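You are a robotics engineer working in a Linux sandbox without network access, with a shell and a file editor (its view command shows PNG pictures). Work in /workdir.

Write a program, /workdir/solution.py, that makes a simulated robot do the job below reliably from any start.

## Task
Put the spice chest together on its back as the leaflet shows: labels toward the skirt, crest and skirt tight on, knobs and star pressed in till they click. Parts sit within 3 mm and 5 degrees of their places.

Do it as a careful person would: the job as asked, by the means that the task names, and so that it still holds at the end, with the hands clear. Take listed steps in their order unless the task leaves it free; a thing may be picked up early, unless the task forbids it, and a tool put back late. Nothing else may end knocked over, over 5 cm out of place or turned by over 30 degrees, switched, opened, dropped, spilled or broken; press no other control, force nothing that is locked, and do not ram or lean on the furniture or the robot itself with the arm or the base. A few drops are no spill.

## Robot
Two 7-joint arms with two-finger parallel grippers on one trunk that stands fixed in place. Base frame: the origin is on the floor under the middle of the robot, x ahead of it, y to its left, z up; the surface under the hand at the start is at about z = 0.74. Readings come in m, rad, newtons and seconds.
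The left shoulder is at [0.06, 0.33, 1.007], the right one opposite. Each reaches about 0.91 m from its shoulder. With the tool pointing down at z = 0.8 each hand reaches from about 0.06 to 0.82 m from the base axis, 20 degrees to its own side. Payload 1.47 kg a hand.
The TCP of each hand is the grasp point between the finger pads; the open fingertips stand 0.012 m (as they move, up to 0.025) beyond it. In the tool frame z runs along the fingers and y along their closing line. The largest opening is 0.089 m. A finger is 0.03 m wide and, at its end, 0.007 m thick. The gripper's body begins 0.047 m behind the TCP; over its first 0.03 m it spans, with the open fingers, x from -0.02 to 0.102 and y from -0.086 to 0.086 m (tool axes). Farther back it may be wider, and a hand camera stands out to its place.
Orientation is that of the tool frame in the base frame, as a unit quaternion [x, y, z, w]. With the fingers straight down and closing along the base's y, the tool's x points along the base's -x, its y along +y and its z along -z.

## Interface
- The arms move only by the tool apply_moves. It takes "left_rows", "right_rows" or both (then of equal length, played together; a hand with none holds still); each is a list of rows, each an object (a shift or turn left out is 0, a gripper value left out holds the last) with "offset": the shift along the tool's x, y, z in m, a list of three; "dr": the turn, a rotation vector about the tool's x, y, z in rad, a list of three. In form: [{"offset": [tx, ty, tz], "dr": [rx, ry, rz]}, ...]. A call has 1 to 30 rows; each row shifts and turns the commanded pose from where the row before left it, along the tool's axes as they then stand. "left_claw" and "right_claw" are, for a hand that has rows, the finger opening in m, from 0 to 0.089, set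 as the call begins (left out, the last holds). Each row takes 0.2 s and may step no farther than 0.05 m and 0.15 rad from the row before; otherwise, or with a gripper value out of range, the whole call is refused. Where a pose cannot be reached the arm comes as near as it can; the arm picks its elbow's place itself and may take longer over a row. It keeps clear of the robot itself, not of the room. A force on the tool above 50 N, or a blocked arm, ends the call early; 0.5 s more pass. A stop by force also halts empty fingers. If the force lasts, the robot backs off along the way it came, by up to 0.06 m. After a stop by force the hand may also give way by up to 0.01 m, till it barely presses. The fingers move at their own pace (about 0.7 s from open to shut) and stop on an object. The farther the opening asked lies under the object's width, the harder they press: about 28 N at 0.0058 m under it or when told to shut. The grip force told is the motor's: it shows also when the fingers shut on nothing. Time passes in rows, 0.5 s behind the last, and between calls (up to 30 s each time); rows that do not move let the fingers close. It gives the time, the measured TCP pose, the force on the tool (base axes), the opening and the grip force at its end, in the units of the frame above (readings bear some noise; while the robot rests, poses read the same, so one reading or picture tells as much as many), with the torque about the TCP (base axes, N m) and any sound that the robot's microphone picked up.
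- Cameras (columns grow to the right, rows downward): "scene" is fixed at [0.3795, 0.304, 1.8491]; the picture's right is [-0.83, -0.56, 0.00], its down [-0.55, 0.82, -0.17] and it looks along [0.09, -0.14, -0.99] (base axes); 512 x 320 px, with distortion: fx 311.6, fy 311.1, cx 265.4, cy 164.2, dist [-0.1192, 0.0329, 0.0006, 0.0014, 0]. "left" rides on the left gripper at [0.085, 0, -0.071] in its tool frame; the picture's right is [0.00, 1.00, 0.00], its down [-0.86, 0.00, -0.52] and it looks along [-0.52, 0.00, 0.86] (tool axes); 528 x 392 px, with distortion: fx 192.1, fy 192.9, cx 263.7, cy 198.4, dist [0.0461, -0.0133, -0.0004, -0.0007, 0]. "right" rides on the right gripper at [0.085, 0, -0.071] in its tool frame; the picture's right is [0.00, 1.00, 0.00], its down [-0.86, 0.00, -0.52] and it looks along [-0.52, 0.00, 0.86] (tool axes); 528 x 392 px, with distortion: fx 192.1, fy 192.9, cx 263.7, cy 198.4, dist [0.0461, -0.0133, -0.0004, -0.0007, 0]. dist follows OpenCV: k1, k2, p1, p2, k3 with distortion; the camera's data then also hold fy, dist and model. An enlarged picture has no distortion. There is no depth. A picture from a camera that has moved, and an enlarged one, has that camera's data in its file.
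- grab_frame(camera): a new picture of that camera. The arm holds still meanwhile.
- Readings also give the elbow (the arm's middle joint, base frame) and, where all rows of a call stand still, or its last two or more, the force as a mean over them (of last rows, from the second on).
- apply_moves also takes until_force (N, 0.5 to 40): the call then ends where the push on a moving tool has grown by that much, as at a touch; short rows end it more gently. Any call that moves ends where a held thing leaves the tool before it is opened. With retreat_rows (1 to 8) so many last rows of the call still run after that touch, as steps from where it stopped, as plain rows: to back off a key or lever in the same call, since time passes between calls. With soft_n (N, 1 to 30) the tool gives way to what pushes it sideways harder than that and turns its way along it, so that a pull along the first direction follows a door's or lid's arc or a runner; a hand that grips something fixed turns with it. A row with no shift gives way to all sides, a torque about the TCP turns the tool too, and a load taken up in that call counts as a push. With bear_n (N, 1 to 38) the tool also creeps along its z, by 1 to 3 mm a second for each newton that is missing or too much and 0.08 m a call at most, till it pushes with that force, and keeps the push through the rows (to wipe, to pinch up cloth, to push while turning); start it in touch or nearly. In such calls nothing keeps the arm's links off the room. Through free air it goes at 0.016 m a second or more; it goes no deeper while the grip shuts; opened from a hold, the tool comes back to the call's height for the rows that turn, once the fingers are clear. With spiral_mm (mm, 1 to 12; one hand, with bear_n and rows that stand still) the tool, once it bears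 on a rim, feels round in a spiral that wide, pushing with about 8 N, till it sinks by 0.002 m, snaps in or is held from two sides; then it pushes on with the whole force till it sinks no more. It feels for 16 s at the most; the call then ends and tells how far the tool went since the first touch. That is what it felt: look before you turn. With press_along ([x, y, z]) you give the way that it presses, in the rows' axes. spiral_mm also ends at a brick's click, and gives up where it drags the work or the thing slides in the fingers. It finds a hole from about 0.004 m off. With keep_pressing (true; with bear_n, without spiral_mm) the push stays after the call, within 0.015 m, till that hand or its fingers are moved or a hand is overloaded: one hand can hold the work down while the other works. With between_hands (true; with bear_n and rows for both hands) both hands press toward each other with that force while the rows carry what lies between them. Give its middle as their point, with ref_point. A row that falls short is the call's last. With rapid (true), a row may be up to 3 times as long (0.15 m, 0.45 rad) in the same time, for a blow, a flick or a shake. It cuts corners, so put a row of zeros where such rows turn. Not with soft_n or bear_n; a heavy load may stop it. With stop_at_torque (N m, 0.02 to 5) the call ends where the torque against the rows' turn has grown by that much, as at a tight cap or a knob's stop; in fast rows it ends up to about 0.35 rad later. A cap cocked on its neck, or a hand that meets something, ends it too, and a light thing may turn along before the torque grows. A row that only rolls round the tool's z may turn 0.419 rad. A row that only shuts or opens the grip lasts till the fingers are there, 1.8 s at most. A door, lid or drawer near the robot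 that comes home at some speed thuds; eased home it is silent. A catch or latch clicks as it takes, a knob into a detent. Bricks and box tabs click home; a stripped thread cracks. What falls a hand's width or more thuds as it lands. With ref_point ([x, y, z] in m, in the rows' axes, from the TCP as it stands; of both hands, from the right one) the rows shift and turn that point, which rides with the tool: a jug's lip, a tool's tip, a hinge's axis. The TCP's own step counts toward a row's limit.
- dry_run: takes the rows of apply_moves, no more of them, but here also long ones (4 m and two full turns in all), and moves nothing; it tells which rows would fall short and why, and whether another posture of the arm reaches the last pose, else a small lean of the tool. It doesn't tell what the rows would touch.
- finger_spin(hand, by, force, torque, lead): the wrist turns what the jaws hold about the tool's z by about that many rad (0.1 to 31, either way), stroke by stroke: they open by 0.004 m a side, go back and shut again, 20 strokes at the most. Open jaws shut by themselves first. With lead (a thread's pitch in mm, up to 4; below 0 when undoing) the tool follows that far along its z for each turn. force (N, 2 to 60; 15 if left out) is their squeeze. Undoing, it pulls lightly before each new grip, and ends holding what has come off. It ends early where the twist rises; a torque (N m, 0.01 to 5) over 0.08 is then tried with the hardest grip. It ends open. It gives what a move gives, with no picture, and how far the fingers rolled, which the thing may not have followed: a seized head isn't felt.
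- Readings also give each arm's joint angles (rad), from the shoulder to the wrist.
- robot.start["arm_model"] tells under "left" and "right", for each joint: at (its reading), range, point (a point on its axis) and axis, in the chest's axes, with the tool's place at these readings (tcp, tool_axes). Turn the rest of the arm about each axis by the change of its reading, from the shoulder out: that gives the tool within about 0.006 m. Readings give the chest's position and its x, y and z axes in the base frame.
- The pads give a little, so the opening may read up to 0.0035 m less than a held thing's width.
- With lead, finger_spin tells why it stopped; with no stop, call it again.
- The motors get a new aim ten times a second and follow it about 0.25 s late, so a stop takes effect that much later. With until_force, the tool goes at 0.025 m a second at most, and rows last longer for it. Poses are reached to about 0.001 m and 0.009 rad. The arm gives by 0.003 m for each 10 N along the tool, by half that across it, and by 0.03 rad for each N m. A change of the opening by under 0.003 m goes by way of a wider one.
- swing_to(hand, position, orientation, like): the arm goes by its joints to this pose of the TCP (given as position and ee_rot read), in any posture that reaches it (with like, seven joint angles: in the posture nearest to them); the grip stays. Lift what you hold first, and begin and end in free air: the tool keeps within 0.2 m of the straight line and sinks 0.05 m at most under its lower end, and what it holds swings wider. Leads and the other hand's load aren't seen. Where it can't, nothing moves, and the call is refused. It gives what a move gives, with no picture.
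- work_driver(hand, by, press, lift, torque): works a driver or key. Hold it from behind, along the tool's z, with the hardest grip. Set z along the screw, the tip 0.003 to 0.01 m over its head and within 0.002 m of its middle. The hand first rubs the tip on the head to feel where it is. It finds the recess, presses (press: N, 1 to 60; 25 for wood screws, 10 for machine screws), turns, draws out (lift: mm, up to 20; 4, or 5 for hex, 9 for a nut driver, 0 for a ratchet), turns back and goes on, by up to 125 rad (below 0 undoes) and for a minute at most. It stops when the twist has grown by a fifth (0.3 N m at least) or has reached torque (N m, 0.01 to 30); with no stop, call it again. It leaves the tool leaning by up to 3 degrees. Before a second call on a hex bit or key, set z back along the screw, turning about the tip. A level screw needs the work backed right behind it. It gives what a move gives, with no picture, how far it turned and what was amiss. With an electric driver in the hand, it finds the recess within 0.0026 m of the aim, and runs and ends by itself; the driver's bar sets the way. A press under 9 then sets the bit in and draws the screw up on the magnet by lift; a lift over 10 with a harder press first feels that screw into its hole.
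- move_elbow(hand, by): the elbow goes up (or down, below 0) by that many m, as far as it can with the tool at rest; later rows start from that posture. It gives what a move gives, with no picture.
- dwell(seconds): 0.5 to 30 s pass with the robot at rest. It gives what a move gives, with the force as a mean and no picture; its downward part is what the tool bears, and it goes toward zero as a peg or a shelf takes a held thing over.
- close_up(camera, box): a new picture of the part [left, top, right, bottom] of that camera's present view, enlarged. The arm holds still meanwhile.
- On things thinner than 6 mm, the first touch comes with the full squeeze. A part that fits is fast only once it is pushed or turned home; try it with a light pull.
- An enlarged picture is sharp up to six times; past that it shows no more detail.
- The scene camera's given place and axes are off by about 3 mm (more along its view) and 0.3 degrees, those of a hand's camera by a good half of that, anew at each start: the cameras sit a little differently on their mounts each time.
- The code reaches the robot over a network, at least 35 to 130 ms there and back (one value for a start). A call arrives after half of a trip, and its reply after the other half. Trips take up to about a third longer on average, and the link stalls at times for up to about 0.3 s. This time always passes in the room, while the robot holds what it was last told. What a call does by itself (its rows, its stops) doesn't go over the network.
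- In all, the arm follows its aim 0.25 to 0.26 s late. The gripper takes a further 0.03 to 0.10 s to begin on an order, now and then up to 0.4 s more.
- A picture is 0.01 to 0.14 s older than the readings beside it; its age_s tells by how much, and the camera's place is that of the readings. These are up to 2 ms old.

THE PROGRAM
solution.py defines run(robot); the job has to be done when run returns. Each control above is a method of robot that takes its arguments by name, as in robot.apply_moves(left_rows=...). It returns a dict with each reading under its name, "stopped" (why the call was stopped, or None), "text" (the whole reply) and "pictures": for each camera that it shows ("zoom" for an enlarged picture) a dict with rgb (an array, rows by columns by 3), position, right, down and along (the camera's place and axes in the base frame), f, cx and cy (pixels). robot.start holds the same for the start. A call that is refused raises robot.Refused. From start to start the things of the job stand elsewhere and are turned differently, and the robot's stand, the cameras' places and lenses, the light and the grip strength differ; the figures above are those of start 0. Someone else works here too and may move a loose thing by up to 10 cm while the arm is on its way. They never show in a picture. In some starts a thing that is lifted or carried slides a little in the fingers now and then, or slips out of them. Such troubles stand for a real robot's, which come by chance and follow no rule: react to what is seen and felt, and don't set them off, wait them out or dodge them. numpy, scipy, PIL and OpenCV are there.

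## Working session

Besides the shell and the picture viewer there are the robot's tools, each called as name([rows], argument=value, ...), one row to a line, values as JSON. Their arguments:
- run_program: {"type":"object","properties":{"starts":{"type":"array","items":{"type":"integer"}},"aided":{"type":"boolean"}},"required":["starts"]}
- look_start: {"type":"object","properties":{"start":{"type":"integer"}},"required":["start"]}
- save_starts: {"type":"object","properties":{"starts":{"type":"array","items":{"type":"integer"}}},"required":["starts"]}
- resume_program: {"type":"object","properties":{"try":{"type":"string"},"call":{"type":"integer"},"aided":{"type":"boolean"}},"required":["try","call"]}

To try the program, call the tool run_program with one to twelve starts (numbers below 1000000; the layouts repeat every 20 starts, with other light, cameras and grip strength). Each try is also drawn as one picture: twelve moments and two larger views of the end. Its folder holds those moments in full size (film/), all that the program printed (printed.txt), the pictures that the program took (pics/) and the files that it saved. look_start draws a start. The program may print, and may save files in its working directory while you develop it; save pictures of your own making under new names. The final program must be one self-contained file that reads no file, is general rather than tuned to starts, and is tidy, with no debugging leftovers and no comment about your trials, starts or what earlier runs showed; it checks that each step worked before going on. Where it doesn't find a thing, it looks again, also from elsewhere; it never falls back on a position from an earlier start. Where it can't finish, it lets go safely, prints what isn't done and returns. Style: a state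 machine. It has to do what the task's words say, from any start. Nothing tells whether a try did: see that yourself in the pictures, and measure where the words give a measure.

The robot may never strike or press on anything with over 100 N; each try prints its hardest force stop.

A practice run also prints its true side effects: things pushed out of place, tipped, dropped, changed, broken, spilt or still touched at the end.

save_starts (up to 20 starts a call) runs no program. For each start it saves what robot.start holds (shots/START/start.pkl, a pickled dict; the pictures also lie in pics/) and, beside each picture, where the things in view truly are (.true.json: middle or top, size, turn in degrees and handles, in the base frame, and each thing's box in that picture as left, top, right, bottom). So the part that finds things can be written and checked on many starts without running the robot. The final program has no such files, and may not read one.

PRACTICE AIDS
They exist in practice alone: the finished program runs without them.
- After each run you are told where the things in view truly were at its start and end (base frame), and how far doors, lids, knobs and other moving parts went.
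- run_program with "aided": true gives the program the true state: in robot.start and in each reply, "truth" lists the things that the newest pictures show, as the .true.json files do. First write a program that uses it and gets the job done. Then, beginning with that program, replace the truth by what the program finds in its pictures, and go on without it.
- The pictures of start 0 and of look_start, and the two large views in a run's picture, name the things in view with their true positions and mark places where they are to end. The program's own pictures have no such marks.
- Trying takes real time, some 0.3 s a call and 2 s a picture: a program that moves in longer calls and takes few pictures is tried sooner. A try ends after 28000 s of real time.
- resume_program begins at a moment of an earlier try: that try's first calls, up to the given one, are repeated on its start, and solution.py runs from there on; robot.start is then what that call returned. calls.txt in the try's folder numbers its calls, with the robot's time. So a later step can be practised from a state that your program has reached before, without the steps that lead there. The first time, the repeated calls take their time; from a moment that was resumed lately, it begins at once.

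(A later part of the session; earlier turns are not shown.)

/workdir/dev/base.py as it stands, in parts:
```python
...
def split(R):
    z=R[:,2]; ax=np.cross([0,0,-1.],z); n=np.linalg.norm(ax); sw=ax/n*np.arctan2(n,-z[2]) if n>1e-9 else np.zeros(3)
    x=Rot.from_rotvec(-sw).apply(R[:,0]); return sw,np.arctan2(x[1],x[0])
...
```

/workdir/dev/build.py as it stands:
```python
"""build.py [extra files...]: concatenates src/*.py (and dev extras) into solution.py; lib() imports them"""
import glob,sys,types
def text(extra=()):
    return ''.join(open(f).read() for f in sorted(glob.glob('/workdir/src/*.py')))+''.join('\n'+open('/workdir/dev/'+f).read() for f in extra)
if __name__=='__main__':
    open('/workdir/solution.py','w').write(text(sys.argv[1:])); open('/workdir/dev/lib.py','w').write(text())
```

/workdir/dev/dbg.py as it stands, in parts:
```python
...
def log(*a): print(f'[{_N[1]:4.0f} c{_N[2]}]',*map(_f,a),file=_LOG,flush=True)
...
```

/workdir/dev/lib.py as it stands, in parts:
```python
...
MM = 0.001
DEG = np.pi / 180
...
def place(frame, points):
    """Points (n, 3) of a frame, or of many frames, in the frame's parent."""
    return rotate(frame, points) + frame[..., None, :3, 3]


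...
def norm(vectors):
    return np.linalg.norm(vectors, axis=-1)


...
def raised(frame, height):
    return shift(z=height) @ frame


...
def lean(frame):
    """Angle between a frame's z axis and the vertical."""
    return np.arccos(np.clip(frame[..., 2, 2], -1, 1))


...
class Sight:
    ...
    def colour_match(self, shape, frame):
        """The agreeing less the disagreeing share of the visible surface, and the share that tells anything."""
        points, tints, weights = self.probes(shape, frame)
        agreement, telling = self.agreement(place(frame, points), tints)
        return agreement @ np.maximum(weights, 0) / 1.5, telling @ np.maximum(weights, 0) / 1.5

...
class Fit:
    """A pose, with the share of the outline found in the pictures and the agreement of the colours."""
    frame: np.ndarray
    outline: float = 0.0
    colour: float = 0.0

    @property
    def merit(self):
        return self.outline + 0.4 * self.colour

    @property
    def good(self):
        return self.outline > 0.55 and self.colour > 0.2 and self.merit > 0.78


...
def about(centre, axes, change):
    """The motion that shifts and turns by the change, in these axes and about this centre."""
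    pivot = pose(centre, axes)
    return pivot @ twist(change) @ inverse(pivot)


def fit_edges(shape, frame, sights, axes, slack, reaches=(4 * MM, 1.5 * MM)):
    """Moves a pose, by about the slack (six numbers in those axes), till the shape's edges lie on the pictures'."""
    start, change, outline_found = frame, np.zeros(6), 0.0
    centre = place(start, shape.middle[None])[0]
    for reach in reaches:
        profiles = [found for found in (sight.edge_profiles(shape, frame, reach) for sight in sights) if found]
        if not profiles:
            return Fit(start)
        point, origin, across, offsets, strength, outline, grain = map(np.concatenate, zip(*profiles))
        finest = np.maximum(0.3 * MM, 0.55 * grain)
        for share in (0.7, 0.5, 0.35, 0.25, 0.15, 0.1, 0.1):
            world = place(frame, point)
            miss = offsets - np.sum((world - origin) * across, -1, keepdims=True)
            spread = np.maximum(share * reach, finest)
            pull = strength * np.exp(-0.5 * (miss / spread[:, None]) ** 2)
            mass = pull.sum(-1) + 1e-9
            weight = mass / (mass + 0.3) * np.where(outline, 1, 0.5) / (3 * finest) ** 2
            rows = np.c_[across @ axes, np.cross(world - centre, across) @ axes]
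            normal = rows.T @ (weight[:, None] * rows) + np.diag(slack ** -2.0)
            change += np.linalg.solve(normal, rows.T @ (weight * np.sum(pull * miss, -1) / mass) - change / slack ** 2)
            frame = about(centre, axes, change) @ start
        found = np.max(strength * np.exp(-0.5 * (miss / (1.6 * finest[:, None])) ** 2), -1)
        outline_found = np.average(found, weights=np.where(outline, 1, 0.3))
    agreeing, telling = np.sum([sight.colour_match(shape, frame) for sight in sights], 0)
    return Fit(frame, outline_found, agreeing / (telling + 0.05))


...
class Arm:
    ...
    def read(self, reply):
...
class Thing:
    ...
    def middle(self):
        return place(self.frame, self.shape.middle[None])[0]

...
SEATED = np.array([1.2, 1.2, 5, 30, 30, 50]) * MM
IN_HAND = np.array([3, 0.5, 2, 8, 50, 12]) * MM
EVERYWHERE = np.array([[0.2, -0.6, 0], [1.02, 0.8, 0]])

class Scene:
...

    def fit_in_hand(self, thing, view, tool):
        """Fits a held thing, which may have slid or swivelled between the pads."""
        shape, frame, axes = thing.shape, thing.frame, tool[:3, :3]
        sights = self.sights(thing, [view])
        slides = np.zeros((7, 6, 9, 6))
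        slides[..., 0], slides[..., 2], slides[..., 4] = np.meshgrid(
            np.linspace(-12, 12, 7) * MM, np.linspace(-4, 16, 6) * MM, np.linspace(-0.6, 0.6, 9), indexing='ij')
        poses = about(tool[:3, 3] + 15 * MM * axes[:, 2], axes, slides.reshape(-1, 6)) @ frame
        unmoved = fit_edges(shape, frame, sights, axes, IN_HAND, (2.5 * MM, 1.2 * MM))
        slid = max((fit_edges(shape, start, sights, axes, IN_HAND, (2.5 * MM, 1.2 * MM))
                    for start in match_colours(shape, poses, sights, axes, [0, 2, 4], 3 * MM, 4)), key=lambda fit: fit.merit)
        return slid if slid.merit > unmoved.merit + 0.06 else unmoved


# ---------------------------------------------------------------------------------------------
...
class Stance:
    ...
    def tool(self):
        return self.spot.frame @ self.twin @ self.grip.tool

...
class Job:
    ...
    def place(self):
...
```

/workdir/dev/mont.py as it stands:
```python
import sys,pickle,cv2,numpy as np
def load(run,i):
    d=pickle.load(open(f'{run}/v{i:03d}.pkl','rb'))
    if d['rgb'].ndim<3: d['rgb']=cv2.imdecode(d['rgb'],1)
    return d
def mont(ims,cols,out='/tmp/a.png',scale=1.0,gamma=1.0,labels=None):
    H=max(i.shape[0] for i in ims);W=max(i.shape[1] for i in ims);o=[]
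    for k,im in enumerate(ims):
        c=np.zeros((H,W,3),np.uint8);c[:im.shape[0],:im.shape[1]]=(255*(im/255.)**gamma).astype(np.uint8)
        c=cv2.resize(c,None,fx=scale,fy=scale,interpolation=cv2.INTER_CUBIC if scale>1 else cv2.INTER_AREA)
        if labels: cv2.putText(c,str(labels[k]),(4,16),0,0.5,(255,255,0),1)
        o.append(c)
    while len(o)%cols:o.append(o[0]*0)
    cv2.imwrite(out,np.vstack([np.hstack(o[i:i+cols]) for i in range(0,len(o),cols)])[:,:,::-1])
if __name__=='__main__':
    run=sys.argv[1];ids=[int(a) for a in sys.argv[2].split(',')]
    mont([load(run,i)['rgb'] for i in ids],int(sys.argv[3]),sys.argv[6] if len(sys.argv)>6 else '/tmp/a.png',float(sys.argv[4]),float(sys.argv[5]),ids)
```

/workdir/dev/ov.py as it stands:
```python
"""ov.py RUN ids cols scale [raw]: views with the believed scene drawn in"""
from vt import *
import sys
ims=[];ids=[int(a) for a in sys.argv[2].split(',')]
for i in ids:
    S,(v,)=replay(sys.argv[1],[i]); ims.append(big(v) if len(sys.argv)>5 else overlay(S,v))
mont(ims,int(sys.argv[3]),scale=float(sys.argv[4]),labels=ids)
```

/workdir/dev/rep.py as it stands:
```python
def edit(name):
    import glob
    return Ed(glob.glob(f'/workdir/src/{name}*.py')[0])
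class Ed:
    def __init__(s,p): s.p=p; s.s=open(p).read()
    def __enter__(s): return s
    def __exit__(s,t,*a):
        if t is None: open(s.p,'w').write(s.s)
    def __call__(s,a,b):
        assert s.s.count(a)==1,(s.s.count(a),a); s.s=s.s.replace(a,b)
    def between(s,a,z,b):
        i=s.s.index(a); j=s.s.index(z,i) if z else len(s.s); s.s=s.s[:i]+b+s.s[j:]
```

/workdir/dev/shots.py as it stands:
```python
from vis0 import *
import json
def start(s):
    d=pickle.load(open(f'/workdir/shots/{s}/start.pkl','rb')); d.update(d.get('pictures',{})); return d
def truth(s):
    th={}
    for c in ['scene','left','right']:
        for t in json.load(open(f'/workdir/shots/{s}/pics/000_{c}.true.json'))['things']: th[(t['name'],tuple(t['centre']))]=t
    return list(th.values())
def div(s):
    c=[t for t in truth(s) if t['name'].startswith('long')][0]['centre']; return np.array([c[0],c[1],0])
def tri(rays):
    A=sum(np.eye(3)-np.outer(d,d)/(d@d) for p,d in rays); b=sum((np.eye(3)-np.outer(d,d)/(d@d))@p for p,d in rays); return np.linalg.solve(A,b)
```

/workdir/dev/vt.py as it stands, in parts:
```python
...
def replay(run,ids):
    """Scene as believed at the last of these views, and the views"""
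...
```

View /tmp/a.png

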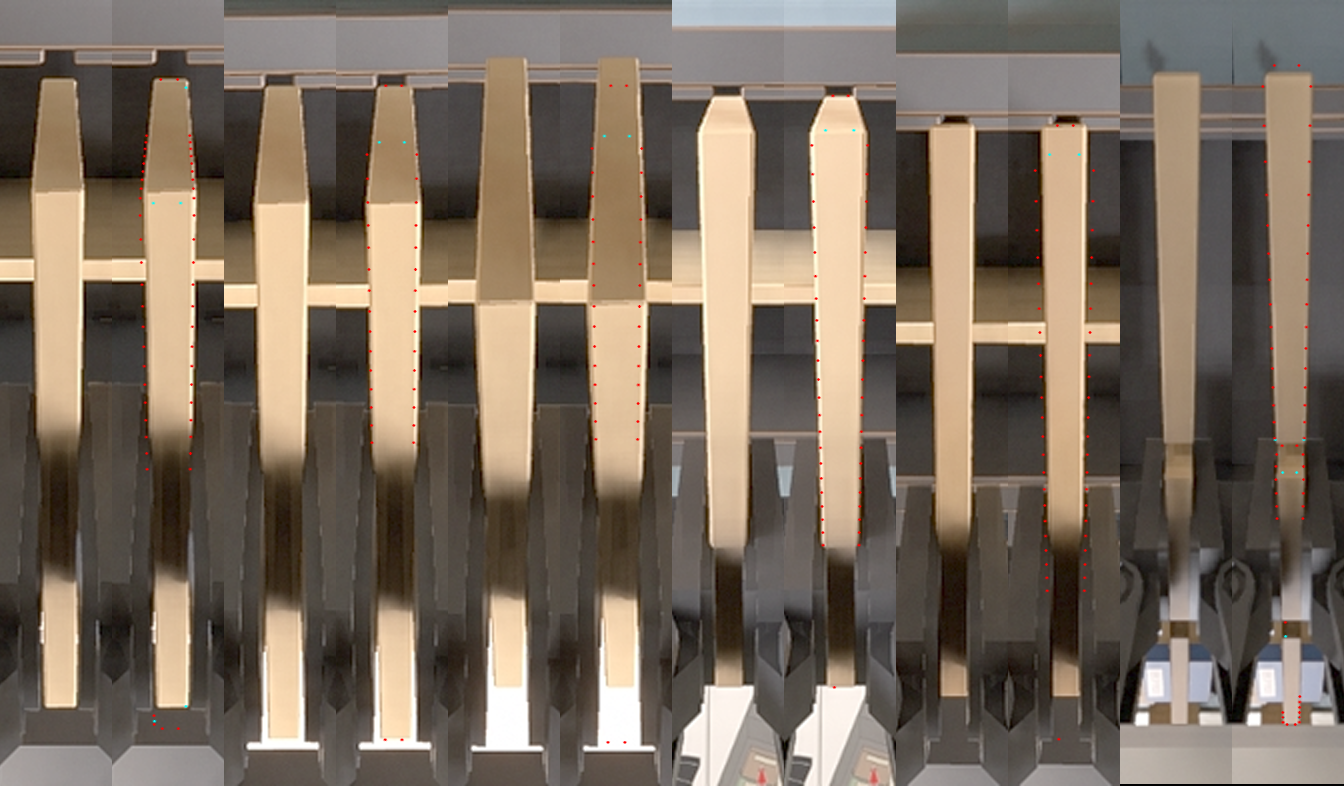

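```bash
cd /workdir/dev && python - <<'EOF'
from rep import edit
with edit('40') as r:
    r('''    """A pose, with the share of the outline found in the pictures and the agreement of the colours."""
    frame: np.ndarray
    outline: float = 0.0
    colour: float = 0.0
''','''    """A pose, with how well the pictures bear it out."""
    frame: np.ndarray
    outline: float = 0.0        # the share of its edges that were found
    colour: float = 0.0         # the agreement of its colours
    pinned: float = 0.0         # the share of its edges found, counting those that fix the pose
''')
    r('''    start, change, outline_found = frame, np.zeros(6), 0.0
''','''    start, change = frame, np.zeros(6)
''')
    r('''        found = np.max(strength * np.exp(-0.5 * (miss / (1.6 * finest[:, None])) ** 2), -1)
        outline_found = np.average(found, weights=np.where(outline, 1, 0.3))
    agreeing, telling = np.sum([sight.colour_match(shape, frame) for sight in sights], 0)
    return Fit(frame, outline_found, agreeing / (telling + 0.05))
''','''    found = np.max(strength * np.exp(-0.5 * (miss / (1.6 * finest[:, None])) ** 2), -1)
    agreeing, telling = np.sum([sight.colour_match(shape, frame) for sight in sights], 0)
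    return Fit(frame, np.average(found, weights=np.where(outline, 1, 0.3)), agreeing / (telling + 0.05),
               np.average(found, weights=norm(rows * slack) ** 2))
''')
with edit('60') as r:
    r.between('''    def fit_in_hand(''',None,'''    def fit_in_hand(self, thing, view, tool):
        """Fits a held thing, which may have slid or swivelled between the pads."""
        shape, axes, sights = thing.shape, tool[:3, :3], self.sights(thing, [view])
        best, pads = Fit(thing.frame), tool[:3, 3] + 15 * MM * axes[:, 2]
        for pitch in sorted(np.arange(-30, 31, 6) * DEG, key=abs):
            for slide in np.array([0, 4, -4, 8, 12, 16]) * MM:
                start = about(pads, axes, [0, 0, 0, 0, pitch, 0]) @ raised(thing.frame, -slide)
                fit = fit_edges(shape, start, sights, axes, IN_HAND, (4 * MM, 1.2 * MM))
                if fit.pinned + fit.merit > best.pinned + best.merit + 0.04:
                    best = fit
                if best.pinned > 0.8 and best.good:
                    return best
        return best
''')
EOF
python build.py; cat > t5.py <<'EOF'
from vt import *
import sys,re
for run in sys.argv[1].split(','):
  for i in map(int,re.findall(r'hand [a-z ]*?(?:%s)[a-z ]*? v (\d+)'%sys.argv[2],open(f'/workdir/runs/{run}/log.txt').read())):
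    S,(v,)=replay(run,[i]); th=next(t for t in S.things if t.held)
    T=min([t for t in v.truth if th.name.split()[0] in t['name']],key=lambda t:norm(th.middle-t['centre']),default=None)
    t0=time.process_time(); f=S.fit_in_hand(th,v,v.tool); dt=time.process_time()-t0; u=fit_edges(th.shape,th.frame,S.sights(th,[v]),v.tool[:3,:3],IN_HAND,(.004,.0012))
    def err(F):
        if not T or norm(th.middle-T['centre'])>.04: return None
        C=place(F,th.shape.corners); return np.r_[(place(F,th.shape.middle[None])[0]-T['centre'])[:2]*1000,(C[:,2].min()-T['foot_top_z'][0])*1000,lean(F)/DEG-T['tilt']].round(1).tolist()
    e=err(f.frame)
    if len(sys.argv)>3 or dt>.3 or not e or max(map(abs,e))>1.6: print(run[4:],i,th.name[:5],'err',e,f'{f.merit:.2f} {f.pinned:.2f} {dt:.1f}s','| unmoved',*((err(u.frame),f'{u.merit:.2f} {u.pinned:.2f}') if u.pinned!=f.pinned else ''))
EOF
OMP_NUM_THREADS=1 python t5.py 015_start3,016_start3,016_start9,016_start14 ''
```

```text
start3 13 case err [0.2, 0.0, 0.1, -0.5] 1.12 0.78 1.7s | unmoved [0.2, 0.0, 0.1, -0.5] 1.12 0.78
start3 28 short err [2.2, 0.2, 14.0, -6.8] 0.86 0.82 0.1s | unmoved [2.9, 0.5, 20.7, -8.3] 0.75 0.74
start3 30 short err [-0.3, -1.5, 1.7, -8.5] 1.01 0.85 0.1s | unmoved [-0.3, -1.5, 1.7, -8.5] 1.01 0.85
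start3 32 short err [-1.3, 0.8, 0.8, -8.2] 1.20 0.93 0.1s | unmoved [-1.3, 0.8, 0.8, -8.2] 1.20 0.93
start3 34 short err [-2.0, 0.9, 1.4, -7.8] 1.13 0.86 0.1s | unmoved [-2.0, 0.9, 1.4, -7.8] 1.13 0.86
start3 35 short err [-2.3, 0.5, 0.2, -11.9] 1.11 0.85 0.1s | unmoved [-2.3, 0.5, 0.2, -11.9] 1.11 0.85
start3 37 short err [-2.6, 0.3, 0.1, -11.0] 1.11 0.82 0.1s | unmoved [-2.6, 0.3, 0.1, -11.0] 1.11 0.82
start3 38 short err [1.0, 0.7, 1.3, -13.9] 1.03 0.83 0.2s | unmoved [-0.0, 0.6, 1.8, -18.4] 0.93 0.80
start3 40 short err [-1.6, 0.6, -6.1, -2.5] 1.18 0.84 0.1s | unmoved [-1.6, 0.6, -6.1, -2.5] 1.18 0.84
start3 42 short err [-1.4, 0.2, -9.3, -0.4] 1.25 0.94 0.1s | unmoved [-1.4, 0.2, -9.3, -0.4] 1.25 0.94
start3 48 skirt err [0.3, -0.2, 1.0, 0.4] 0.97 0.78 1.1s | unmoved [0.3, -0.2, 1.0, 0.4] 0.97 0.78
start3 13 case err [0.2, 0.1, 0.8, -0.5] 1.12 0.76 1.2s | unmoved [0.2, 0.1, 0.8, -0.5] 1.12 0.76
start3 21 short err [2.5, -0.5, -7.9, 4.8] 1.09 0.86 0.3s | unmoved [0.7, -0.5, 3.3, 1.0] 0.99 0.79
start3 24 short err [1.7, -0.1, 3.0, -0.5] 1.08 0.75 0.6s | unmoved [2.8, 0.1, 3.0, -5.5] 1.06 0.67
start3 26 short err [1.2, 0.5, 2.4, -6.9] 1.11 0.75 0.6s | unmoved [1.2, 0.5, 2.4, -6.9] 1.11 0.75
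start3 29 short err [1.4, 0.7, 2.2, -6.8] 1.11 0.75 0.7s | unmoved [1.4, 0.7, 2.2, -6.8] 1.11 0.75
start3 31 short err [-0.2, 0.3, 2.0, -1.0] 1.12 0.79 0.7s | unmoved [2.3, 0.4, 3.0, -7.0] 0.97 0.61
start3 32 short err [2.2, 0.6, 1.1, 0.8] 1.01 0.75 0.8s | unmoved [-2.0, 0.8, 11.6, -20.5] 0.86 0.40
start3 34 short err [-0.8, -0.1, -0.8, 0.1] 1.21 0.90 0.4s | unmoved [-0.6, 0.2, -1.6, -4.4] 1.19 0.57
start3 35 short err [2.0, -0.0, -4.6, 2.8] 1.12 0.78 1.0s | unmoved [-4.7, 0.2, 9.7, -21.8] 0.89 0.38
start3 37 short err [-7.0, 0.4, 2.9, -15.6] 1.28 0.86 0.3s | unmoved [-7.0, 0.4, 2.9, -15.6] 1.28 0.86
start3 39 short err [-6.8, 0.0, 3.5, -16.0] 1.05 0.85 0.3s | unmoved [-6.8, 0.0, 3.5, -16.0] 1.05 0.85
start3 40 short err [-5.4, 0.3, -6.5, -17.3] 1.21 0.89 0.3s | unmoved [-5.4, 0.3, 3.5, -18.7] 1.25 0.63
start3 44 short err [0.0, 5.7, 5.8, -19.7] 1.21 0.87 0.3s | unmoved [0.0, 5.7, 5.8, -19.7] 1.21 0.87
start3 46 short err [0.4, 9.2, -2.5, -12.9] 1.07 0.81 0.3s | unmoved [0.3, 4.7, 5.4, -19.8] 1.10 0.73
start3 49 short err [-3.1, 0.6, -8.4, 0.6] 1.12 0.79 1.2s | unmoved [-5.2, 0.5, -0.4, 0.6] 1.00 0.36
start3 51 short err [1.3, 0.3, -11.1, -15.9] 1.11 0.81 0.8s | unmoved [-9.9, 0.7, 14.8, -33.8] 1.10 0.68
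start3 53 short err [-0.4, 9.2, -3.0, -38.8] 0.99 0.83 0.6s | unmoved [-0.5, 16.3, 12.4, -50.4] 0.93 0.73
start9 18 long  err [1.9, -0.5, -17.0, 5.9] 1.11 0.88 0.4s | unmoved [-0.3, -0.7, -0.9, 0.4] 1.16 0.78
start9 21 short err [-0.1, -0.8, 0.2, 2.0] 1.26 0.81 0.4s | unmoved [-0.1, 0.3, 4.0, 0.8] 1.19 0.78
start9 23 short err [-0.7, -1.7, 0.8, 1.6] 1.25 0.88 0.2s | unmoved [-0.7, -1.7, 0.8, 1.6] 1.25 0.88
start9 36 crest err [0.6, -0.3, 1.4, 0.1] 1.14 0.72 1.2s | unmoved [0.6, -0.3, 1.4, 0.1] 1.14 0.72
start9 50 blue  err [-2.0, -0.6, -1.0, 0.3] 1.08 0.83 0.2s | unmoved [-0.5, -0.4, 0.7, -0.7] 1.08 0.79
start9 77 cream err [-0.3, 0.0, 3.0, -0.1] 1.16 0.81 0.3s | unmoved [-0.3, 0.0, 3.0, -0.1] 1.16 0.81
start9 79 cream err [-0.3, 0.1, 2.7, -0.4] 1.17 0.79 1.0s | unmoved [-0.3, 0.1, 2.7, -0.4] 1.17 0.79
start9 81 cream err [-0.4, 0.1, 2.7, -0.4] 1.15 0.80 1.0s | unmoved [-0.4, 0.1, 2.7, -0.4] 1.15 0.80
start9 83 cream err [-0.4, 0.1, 2.7, -0.4] 1.15 0.80 1.0s | unmoved [-0.4, 0.1, 2.7, -0.4] 1.15 0.80
start9 85 cream err [-0.4, 0.1, 2.7, -0.4] 1.16 0.79 1.1s | unmoved [-0.4, 0.1, 2.7, -0.4] 1.16 0.79
start9 87 cream err [-0.4, 0.1, 2.7, -0.4] 1.16 0.79 1.2s | unmoved [-0.4, 0.1, 2.7, -0.4] 1.16 0.79
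start9 89 cream err [-0.4, 0.1, 2.8, -0.4] 1.15 0.80 0.4s | unmoved [-0.4, 0.1, 2.8, -0.4] 1.15 0.80
start9 91 cream err [-0.4, 0.1, 2.7, -0.4] 1.15 0.79 1.5s | unmoved [-0.4, 0.1, 2.7, -0.4] 1.15 0.79
start9 93 cream err [-0.4, 0.1, 2.7, -0.4] 1.16 0.79 1.1s | unmoved [-0.4, 0.1, 2.7, -0.4] 1.16 0.79
start9 95 cream err [-0.4, 0.1, 2.7, -0.4] 1.16 0.79 1.3s | unmoved [-0.4, 0.1, 2.7, -0.4] 1.16 0.79
start9 97 cream err [-0.4, 0.1, 2.8, -0.4] 1.17 0.80 1.2s | unmoved [-0.4, 0.1, 2.8, -0.4] 1.17 0.80
start9 99 cream err [-0.4, 0.1, 2.8, -0.4] 1.14 0.79 1.2s | unmoved [-0.4, 0.1, 2.8, -0.4] 1.14 0.79
start9 101 cream err [-0.4, 0.1, 2.8, -0.4] 1.17 0.79 1.1s | unmoved [-0.4, 0.1, 2.8, -0.4] 1.17 0.79
start9 103 cream err [-0.4, 0.1, 2.8, -0.4] 1.16 0.79 1.0s | unmoved [-0.4, 0.1, 2.8, -0.4] 1.16 0.79
start9 105 cream err [-0.4, 0.1, 2.8, -0.4] 1.15 0.79 1.1s | unmoved [-0.4, 0.1, 2.8, -0.4] 1.15 0.79
start9 107 cream err [-0.4, 0.1, 2.8, -0.4] 1.16 0.79 1.0s | unmoved [-0.4, 0.1, 2.8, -0.4] 1.16 0.79
start9 109 cream err [-0.4, 0.1, 2.8, -0.4] 1.16 0.79 1.4s | unmoved [-0.4, 0.1, 2.8, -0.4] 1.16 0.79
start9 111 cream err [-0.4, 0.1, 2.8, -0.4] 1.15 0.80 1.1s | unmoved [-0.4, 0.1, 2.8, -0.4] 1.15 0.80
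start9 113 cream err [-0.4, 0.1, 2.8, -0.4] 1.16 0.79 1.0s | unmoved [-0.4, 0.1, 2.8, -0.4] 1.16 0.79
start14 16 long  err [0.0, -0.7, -4.4, 0.9] 1.19 0.87 0.1s | unmoved [-0.3, -0.7, -2.0, 1.0] 1.17 0.61
start14 23 short err [0.0, -0.5, -0.7, 0.1] 1.26 0.79 0.7s | unmoved [0.0, -0.5, -0.7, 0.1] 1.26 0.79
start14 26 short err [0.5, -0.8, -2.0, 0.9] 1.29 0.73 0.6s | unmoved [0.1, 0.7, 0.5, 0.5] 1.26 0.63
start14 31 crest err [0.2, -0.3, -0.1, 0.5] 1.11 0.70 1.4s | unmoved [0.2, -0.3, -0.1, 0.5] 1.11 0.70
start14 37 skirt err [0.1, 0.5, 0.4, 0.3] 1.17 0.78 1.2s | unmoved [0.1, 0.5, 0.4, 0.3] 1.17 0.78
start14 55 yello err [-0.3, -0.6, 0.6, -0.1] 1.17 0.89 0.4s | unmoved [-0.3, -0.6, 0.6, -0.1] 1.17 0.89
start14 59 cream err [-1.2, -0.3, -0.9, 1.2] 1.20 0.87 0.4s | unmoved [-1.2, -0.3, -0.9, 1.2] 1.20 0.87
start14 61 cream err [-1.4, -0.4, -0.3, -0.2] 1.11 0.86 0.3s | unmoved [-1.4, -0.4, -0.3, -0.2] 1.11 0.86
start14 64 blue  err [0.7, 0.3, 0.1, 1.5] 1.17 0.78 1.3s | unmoved [0.7, 0.3, 0.1, 1.5] 1.17 0.78
start14 79 blue  err [-0.2, -0.1, 1.1, -1.9] 1.18 0.79 1.5s | unmoved [-0.2, -0.1, 1.1, -1.9] 1.18 0.79
start14 94 blue  err [-0.0, -0.3, 1.8, -1.7] 1.17 0.77 1.5s | unmoved [-0.0, -0.3, 1.8, -1.7] 1.17 0.77
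start14 109 blue  err [-0.2, 0.2, 1.9, -2.0] 1.19 0.78 1.7s | unmoved [-0.2, 0.2, 1.9, -2.0] 1.19 0.78
start14 113 blue  err [0.5, -0.3, 1.4, -1.7] 1.19 0.80 1.3s | unmoved [0.5, -0.3, 1.4, -1.7] 1.19 0.80
start14 128 blue  err [0.8, -0.3, 1.4, -1.7] 1.18 0.79 1.1s | unmoved [0.8, -0.3, 1.4, -1.7] 1.18 0.79
start14 132 blue  err [0.6, -0.0, 1.9, -1.7] 1.18 0.81 0.3s | unmoved [0.6, -0.0, 1.9, -1.7] 1.18 0.81
```

```bash
cd /workdir/dev && python - <<'EOF'
from rep import edit
with edit('60') as r:
    r.between('''    def fit_in_hand(''',None,'''    def fit_in_hand(self, thing, view, tool):
        """Fits a held thing, which may have slid down between the pads or, less likely, swivelled."""
        shape, axes, sights = thing.shape, tool[:3, :3], self.sights(thing, [view])
        slack = np.array([1.5, 0.5, 2, 8, 0.7 / shape.radius, 12]) * MM
        best, pads = Fit(thing.frame), tool[:3, 3] + 15 * MM * axes[:, 2]
        for pitch in sorted(np.arange(-24, 25, 8) * DEG, key=abs):
            for slide in np.arange(0, 18, 3) * MM:
                start = about(pads, axes, [0, 0, 0, 0, pitch, 0]) @ raised(thing.frame, -slide)
                fit = fit_edges(shape, start, sights, axes, slack, (2.5 * MM, 1.2 * MM))
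                if fit.pinned + fit.merit > best.pinned + best.merit + 0.1:
                    best = fit
            if best.good:
                break
        return best
''')
    r("IN_HAND = np.array([3, 0.5, 2, 8, 50, 12]) * MM\n","")
EOF
python build.py; cat > t5.py <<'EOF'
from vt import *
import sys,re
for run in sys.argv[1].split(','):
  seen=set()
  for i in map(int,re.findall(r'hand [a-z ]*?(?:%s)[a-z ]*? v (\d+)'%sys.argv[2],open(f'/workdir/runs/{run}/log.txt').read())):
    S,(v,)=replay(run,[i]); th=next(t for t in S.things if t.held)
    T=min([t for t in v.truth if th.name.split()[0] in t['name']],key=lambda t:norm(th.middle-t['centre']),default=None)
    if not T or norm(th.middle-T['centre'])>.04 or abs(lean(th.frame)/DEG-T['tilt'])>3 or (th.name,T['tilt'],*T['centre']) in seen: continue
    seen.add((th.name,T['tilt'],*T['centre']))
    t0=time.process_time(); f=S.fit_in_hand(th,v,v.tool); dt=time.process_time()-t0
    err=lambda F:np.r_[(place(F,th.shape.middle[None])[0]-T['centre'])*1000,lean(F)/DEG-T['tilt']].round(1).tolist()
    e=err(f.frame)
    if len(sys.argv)>3 or max(map(abs,e))>1.3 or max(map(abs,err(th.frame)))>2: print(run[4:],i,th.name[:5],'err',e,f'{f.merit:.2f} {f.pinned:.2f} {dt:.1f}s','| before',err(th.frame))
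EOF
OMP_NUM_THREADS=1 python t5.py 015_start3,016_start3,016_start9,016_start14 '' | cut -c1-130
```

```text
start3 40 short err [-3.2, 0.7, -9.3, -2.7] 1.19 0.79 0.2s | before [-3.4, 0.7, -9.4, -2.7]
start3 42 short err [-1.4, 0.2, -8.7, -0.5] 1.25 0.90 0.2s | before [-1.1, -0.0, -8.5, -0.5]
start3 21 short err [0.1, -0.5, 0.4, 0.1] 1.09 0.94 0.2s | before [0.2, -0.4, 4.2, 0.1]
start3 49 short err [-5.6, 0.5, 0.3, 0.2] 1.00 0.61 0.3s | before [-6.1, 0.7, 0.0, 0.2]
start9 21 short err [-0.1, 1.5, -0.4, 0.1] 1.30 0.95 0.2s | before [0.3, 1.5, 5.3, 0.1]
start9 23 short err [-0.7, 0.1, 4.5, -0.7] 1.20 0.82 0.2s | before [-0.5, -0.1, 5.0, -0.7]
start9 25 short err [-0.9, -0.8, 3.7, -0.7] 1.25 0.81 0.2s | before [-0.9, -0.7, 3.9, -0.7]
start9 60 red d err [1.1, -0.1, 0.3, -1.6] 1.16 0.85 0.3s | before [1.1, -0.3, 0.1, -1.9]
start14 16 long  err [-0.1, -0.7, -1.4, 0.2] 1.21 0.79 0.1s | before [-0.4, -0.6, -0.5, 0.2]
start14 64 blue  err [1.6, 0.6, -0.6, 0.4] 1.16 0.78 0.6s | before [2.0, 0.4, -0.9, 0.2]
start14 79 blue  err [-0.2, -0.1, 0.2, -1.9] 1.18 0.80 0.6s | before [0.0, -0.0, 0.1, -2.0]
start14 94 blue  err [-0.0, -0.3, 0.9, -1.8] 1.17 0.79 0.6s | before [0.1, -0.3, 0.7, -1.8]
start14 113 blue  err [0.5, -0.3, 0.5, -1.7] 1.19 0.81 0.6s | before [0.6, -0.2, 0.5, -1.7]
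start14 132 blue  err [0.6, -0.0, 0.0, -1.7] 1.19 0.82 0.4s | before [0.8, 0.0, 0.0, -1.7]
```

```bash
cd /workdir && f() { sed -n "$2p" runs/$1/log.txt | sed -E 's/stopped in row ([0-9]+).* F /STOP\1 F /' | cut -c1-150; echo; }; f 016_start9 '55,60'; f 016_start9 '94,112'; f 016_start9 '200,210';  f 016_start9 '232,262'
```

```text
[ 117 c61] CARRY short divider
[ 120 c64]     hand short divider v 21 ok 0.89 0.77 (0.9 -0.3 -0.6 0.1 0.7 -0.3) lean 0.79
[ 120 c65]     fit case v 22 ok 0.77 0.77 (0.1 0.8 0.1 -0.0 -0.0 -0.0)
[ 120 c65] PLACE short divider l tool (636.1 250.4 805.6 -90.0 0.7) lift 22.38 open 13.00 cost 0.23 case GOAL
[ 124 c66]     . apply l 7 STOP7 F (0.0 -1.1 -0.1) T (-0.3 0.3 0.1) w 6.10 off (0.3 -0.4 59.2)
[ 124 c66] SETBACK short divider : it met something above its place

[ 171 c98] GRIP crest l tool (554.6 466.1 765.9 -66.9 0.0) lift 0.00 open 71.00 cost 0.03 table 
[ 174 c99]     . apply l 8   F (1.0 0.4 0.3) T (-0.3 -0.1 0.1) w 70.70 off (0.2 0.1 -0.0)
[ 175 c100]     . apply l 1   F (-0.9 0.1 0.8) T (0.2 -0.1 0.0) w 56.00 off (0.0 0.1 0.1)
[ 177 c101] CARRY crest
[ 178 c102]     . swing l 0 stopped (left hand): the held thing left the tool; the commanded pose   F (0.0 -0.3 0.4) T (0.3 0.4 0.1) w 0.00 off (-49.2
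[ 178 c102] SETBACK crest : the left arm was stopped: stopped (left hand): the held thing left the tool; the commanded pose is now the measured one
[ 178 c102] RECOVER crest
[ 179 c103] SETBACK crest : it has slipped out of the fingers
[ 179 c103] SEARCH crest
[ 185 c107]     fit rack v 34 ok 0.84 0.95 (0.4 1.0 0.2 0.0 -0.0 0.2)
[ 185 c107]     fit skirt v 34 ok 0.84 0.82 (0.2 -0.1 -0.1 -0.0 -0.0 -0.1)
[ 185 c107]     found crest (533.4 455.5 740.1 -64.3 0.0)
[ 185 c107] APPROACH crest
[ 191 c110]     fit crest v 35 ok 0.73 0.92 (-0.8 -0.7 0.3 -0.0 0.0 0.0)
[ 191 c110] GRIP crest l tool (557.7 468.0 766.0 -64.3 0.0) lift 0.00 open 71.00 cost 0.03 table 
[ 194 c111]     . apply l 8   F (0.6 0.2 0.9) T (-0.7 -0.2 -0.1) w 70.70 off (0.0 0.0 -0.4)
[ 195 c112]     . apply l 1   F (0.0 -0.2 0.1) T (0.0 -0.3 -0.1) w 55.80 off (0.0 -0.1 -0.2)
[ 196 c113] CARRY crest
[ 199 c115]     hand crest v 36 ok 0.78 0.91 (0.8 0.1 0.7 -0.0 -0.0 -0.1) lean 0.14

[ 340 c213]     fit case v 63 ok 0.74 0.54 (0.1 0.2 -0.1 0.0 0.0 0.1)
[ 340 c213]     fit red drawer v 63 ok 0.84 0.89 (-0.1 0.1 1.4 -0.2 0.4 -0.0)
[ 340 c213] APPROACH yellow drawer
[ 347 c216]     fit yellow drawer v 64 BAD 0.08 -0.93 (-0.0 -0.6 0.0 -0.0 -0.0 -0.2)
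[ 347 c216] SETBACK yellow drawer : it is not where it was
[ 347 c216] SEARCH yellow drawer
[ 358 c221]     fit peg board v 66 ok 0.77 0.90 (0.0 -0.2 -0.1 0.0 0.0 0.0)
[ 358 c221]     fit cream drawer v 66 ok 0.78 0.88 (0.0 -0.3 0.1 0.0 0.0 0.0)
[ 358 c221]     fit knob v 66 ok 0.81 0.72 (-0.4 -0.2 0.0 0.0 -0.0 0.3)
[ 358 c221]     fit knob v 66 ok 0.82 0.67 (-0.4 -0.3 0.0 0.0 -0.0 0.0)
[ 358 c221]     fit knob v 66 ok 0.87 0.88 (-0.2 0.2 0.0 -0.0 -0.0 0.1)

[ 395 c244]     . apply l 1   F (0.1 0.0 0.3) T (0.0 -0.3 0.1) w 49.90 off (-0.6 1.0 0.5)
[ 396 c245] CARRY cream drawer
[ 399 c246]     . swing l 0 stopped (left hand): the held thing left the tool; the commanded pose   F (1.0 0.0 -0.5) T (-0.3 0.1 0.0) w 0.00 off (-0.2
[ 399 c246] SETBACK cream drawer : the left arm was stopped: stopped (left hand): the held thing left the tool; the commanded pose is now the measured
[ 399 c246] RECOVER cream drawer
[ 400 c247] SETBACK cream drawer : it has slipped out of the fingers
[ 400 c247] SEARCH cream drawer
[ 406 c252]     fit case v 74 ok 0.74 0.73 (-0.5 -0.2 -0.2 -0.0 0.0 -0.1)
[ 406 c252]     fit crest v 74 ok 0.86 0.74 (0.4 -0.8 0.0 0.0 0.0 0.1)
[ 406 c252]     fit skirt v 74 ok 0.84 0.93 (0.2 0.4 -0.0 -0.0 -0.0 0.1)
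[ 406 c252]     fit star v 74 ok 0.76 0.82 (-0.2 0.2 -0.0 -0.0 0.0 0.7)
[ 406 c252]     fit knob v 74 ok 0.84 0.91 (-1.1 -0.6 -0.0 0.0 -0.0 -0.1)
[ 406 c252]     found cream drawer (638.4 95.9 763.0 0.9 88.0)
[ 406 c252] APPROACH cream drawer
[ 414 c256]     fit cream drawer v 75 ok 0.80 0.72 (0.1 0.0 0.4 -0.0 -0.2 -0.0)
[ 414 c256]     now cream drawer (638.5 95.6 763.2 -179.3 88.0)
[ 414 c256] APPROACH cream drawer
[ 422 c260]     fit cream drawer v 76 ok 0.93 0.82 (-0.2 -0.1 -0.3 -0.0 0.0 -0.0)
[ 422 c260] GRIP cream drawer r tool (639.5 23.1 777.0 90.6 43.0) lift 0.00 open 75.00 cost 1.18 table 
[ 427 c261]     . apply r 13   F (0.9 -0.1 0.0) T (-0.3 -0.1 0.0) w 74.60 off (0.7 1.1 0.4)
[ 428 c262]     . apply r 1   F (0.5 0.1 0.1) T (0.0 -0.1 0.2) w 60.10 off (0.2 0.8 0.2)
[ 429 c263] CARRY cream drawer
[ 437 c265]     . apply r 28  ['right hand out of reach, approached as far as the arm can: row 23 (row 23: joint 7 at its end (1 is at the sho'] F (-0
[ 437 c266]     hand cream drawer v 77 ok 0.87 0.71 (-0.3 -0.1 -0.8 -0.1 0.1 -0.1) lean 22.93
[ 437 c267]     fit case v 78 ok 0.70 0.58 (0.2 1.2 -0.2 -0.0 -0.0 -0.3)
[ 437 c267] CARRY cream drawer
[ 440 c268]     . apply r 6  ['right hand out of reach, approached as far as the arm can: row 1 (row 1: joint 7 at its end (1 is at the shoul'] F (-0.
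[ 440 c269]     hand cream drawer v 79 ok 0.87 0.75 (-0.0 -0.1 -0.1 -0.1 -0.0 0.0) lean 22.65
[ 440 c270]     fit case v 80 ok 0.71 0.63 (-0.1 0.1 -0.1 -0.0 -0.0 0.0)
[ 440 c270] CARRY cream drawer
[ 442 c271]     . apply r 6  ['right hand out of reach, approached as far as the arm can: row 1 (row 1: joint 7 at its end (1 is at the shoul'] F (-0.
```

```bash
cd /workdir && f() { sed -n "$2p" runs/$1/log.txt | sed -E 's/stopped in row ([0-9]+).* F /STOP\1 F /' | cut -c1-140; echo; }; f 016_start14 '104,128'; f 016_start14 '190,211'; cd dev;  python ov.py 016_start14 63,65,66,67,80,95 3 0.9
```

```text
[ 197 c117]     fit case v 35 ok 0.84 0.79 (-0.0 -0.9 0.0 0.0 -0.0 0.1)
[ 197 c117]     fit crest v 35 ok 0.67 0.93 (-0.4 -0.5 0.2 -0.0 0.0 0.2)
[ 197 c117] APPROACH skirt
[ 201 c120]     fit skirt v 36 ok 0.67 0.95 (-0.3 0.7 0.2 0.0 0.0 -0.0)
[ 201 c120] GRIP skirt l tool (414.7 498.2 768.4 87.8 0.0) lift 0.00 open 48.80 cost 0.03 table 
[ 204 c121]     . apply l 8   F (0.0 0.3 -1.0) T (0.1 -0.1 -0.2) w 49.30 off (-0.3 0.3 -0.4)
[ 205 c122]     . apply l 1   F (-0.5 -0.8 0.2) T (-1.2 -0.3 -0.5) w 33.90 off (-0.2 0.3 -0.2)
[ 206 c123] CARRY skirt
[ 213 c127]     hand skirt v 37 ok 0.79 0.94 (0.3 0.0 0.2 0.1 -0.2 -0.2) lean 0.34
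[ 213 c128]     fit case v 38 ok 0.83 0.87 (0.0 0.5 -0.3 0.0 -0.0 0.1)
[ 213 c128] PLACE skirt l tool (624.7 12.5 767.4 -164.4 0.3) lift 0.00 open 40.80 cost 0.03 case GOAL
[ 216 c129]     . apply l 7 STOP7 F (0.2 0.0 0.5) T (0.1 -0.8 -0.2) w 33.90 off (0.5 -1.0 0.8)
[ 218 c132]     fit case v 39 ok 0.85 0.88 (-0.1 0.0 0.0 0.0 -0.0 0.1)
[ 218 c132]     fit skirt v 39 ok 0.78 0.93 (-0.4 1.6 0.1 0.0 0.0 -0.1)
[ 218 c132] PUSH skirt
[ 228 c136]     . apply r 6   F (0.1 -0.2 0.5) T (0.0 -0.1 0.1) w 0.00 off (-14.5 51.6 117.2)
[ 228 c137]     fit case v 40 ok 0.79 0.84 (-1.3 0.6 -0.7 -0.0 0.0 -0.1)
[ 228 c137]     fit skirt v 40 ok 0.68 0.93 (1.2 -1.1 -0.1 -0.0 0.0 0.4)
[ 232 c139]     . apply r 9   F (-0.3 -0.5 0.7) T (-0.1 0.1 0.0) w 0.00 off (11.7 -40.8 0.2)
[ 235 c140]     . apply r 12   F (0.2 -1.5 -0.5) T (0.0 0.2 0.0) w 0.00 off (-2.7 13.2 -0.6)
[ 239 c143]     . apply r 3   F (-0.2 0.5 -0.6) T (-0.2 0.4 0.0) w 0.00 off (-13.9 51.1 117.4)
[ 239 c144]     fit case v 41 ok 0.81 0.79 (0.4 0.7 0.0 -0.0 0.0 0.1)
[ 239 c144]     fit skirt v 41 ok 0.75 0.92 (-0.6 0.2 0.1 0.0 0.0 0.2)
[ 239 c144] APPROACH red drawer
[ 248 c148]     fit red drawer v 42 ok 0.93 0.91 (0.2 -0.3 -0.2 -0.0 0.0 0.6)

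[ 346 c215]     fit cream drawer v 62 ok 0.75 0.89 (0.1 0.1 0.9 -0.3 0.1 0.1)
[ 346 c215] APPROACH blue drawer
[ 352 c218]     fit blue drawer v 63 ok 0.85 0.87 (1.4 -0.5 -0.0 0.0 0.0 -0.1)
[ 352 c218] GRIP blue drawer r tool (486.0 -251.5 819.4 151.8 0.0) lift 0.00 open 65.00 cost 0.13 table 
[ 356 c219]     . apply r 9   F (0.4 -0.4 0.0) T (-0.2 0.2 -0.1) w 64.20 off (-0.2 0.0 0.4)
[ 358 c220]     . apply r 1   F (-0.3 0.8 0.0) T (0.2 0.1 0.0) w 50.00 off (-0.2 0.0 0.2)
[ 359 c221] CARRY blue drawer
[ 363 c225]     hand blue drawer v 64 ok 0.83 0.87 (-2.3 0.2 0.6 -0.1 1.7 0.1) lean 1.55
[ 363 c226]     fit case v 65 UNSEEN
[ 363 c226] SETBACK blue drawer : the case is not where it was
[ 363 c226] SEARCH blue drawer
[ 374 c231]     fit crest v 67 ok 0.69 0.81 (-0.3 0.8 -0.1 0.0 -0.0 0.1)
[ 374 c231]     fit skirt v 67 BAD 0.52 0.31 (-0.7 1.5 0.0 0.0 0.0 -0.2)
[ 374 c231]     fit star v 67 ok 0.78 0.71 (1.1 0.2 -0.0 0.0 -0.0 0.4)
[ 374 c231]     fit knob v 67 ok 0.86 0.82 (-0.4 -0.1 -0.0 0.0 0.0 0.1)
[ 374 c231]     found case (590.0 135.9 740.1 15.3 0.0)
[ 374 c231]     found skirt None
[ 374 c231] SURVEY blue drawer
[ 411 c254]     found skirt (607.4 72.0 739.9 -164.3 0.0)
[ 411 c254] CARRY blue drawer
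[ 419 c256]     hand blue drawer v 79 ok 0.84 0.87 (-0.3 -0.0 0.1 -0.0 0.1 -0.0) lean 0.10
[ 419 c257]     fit case v 80 UNSEEN
```

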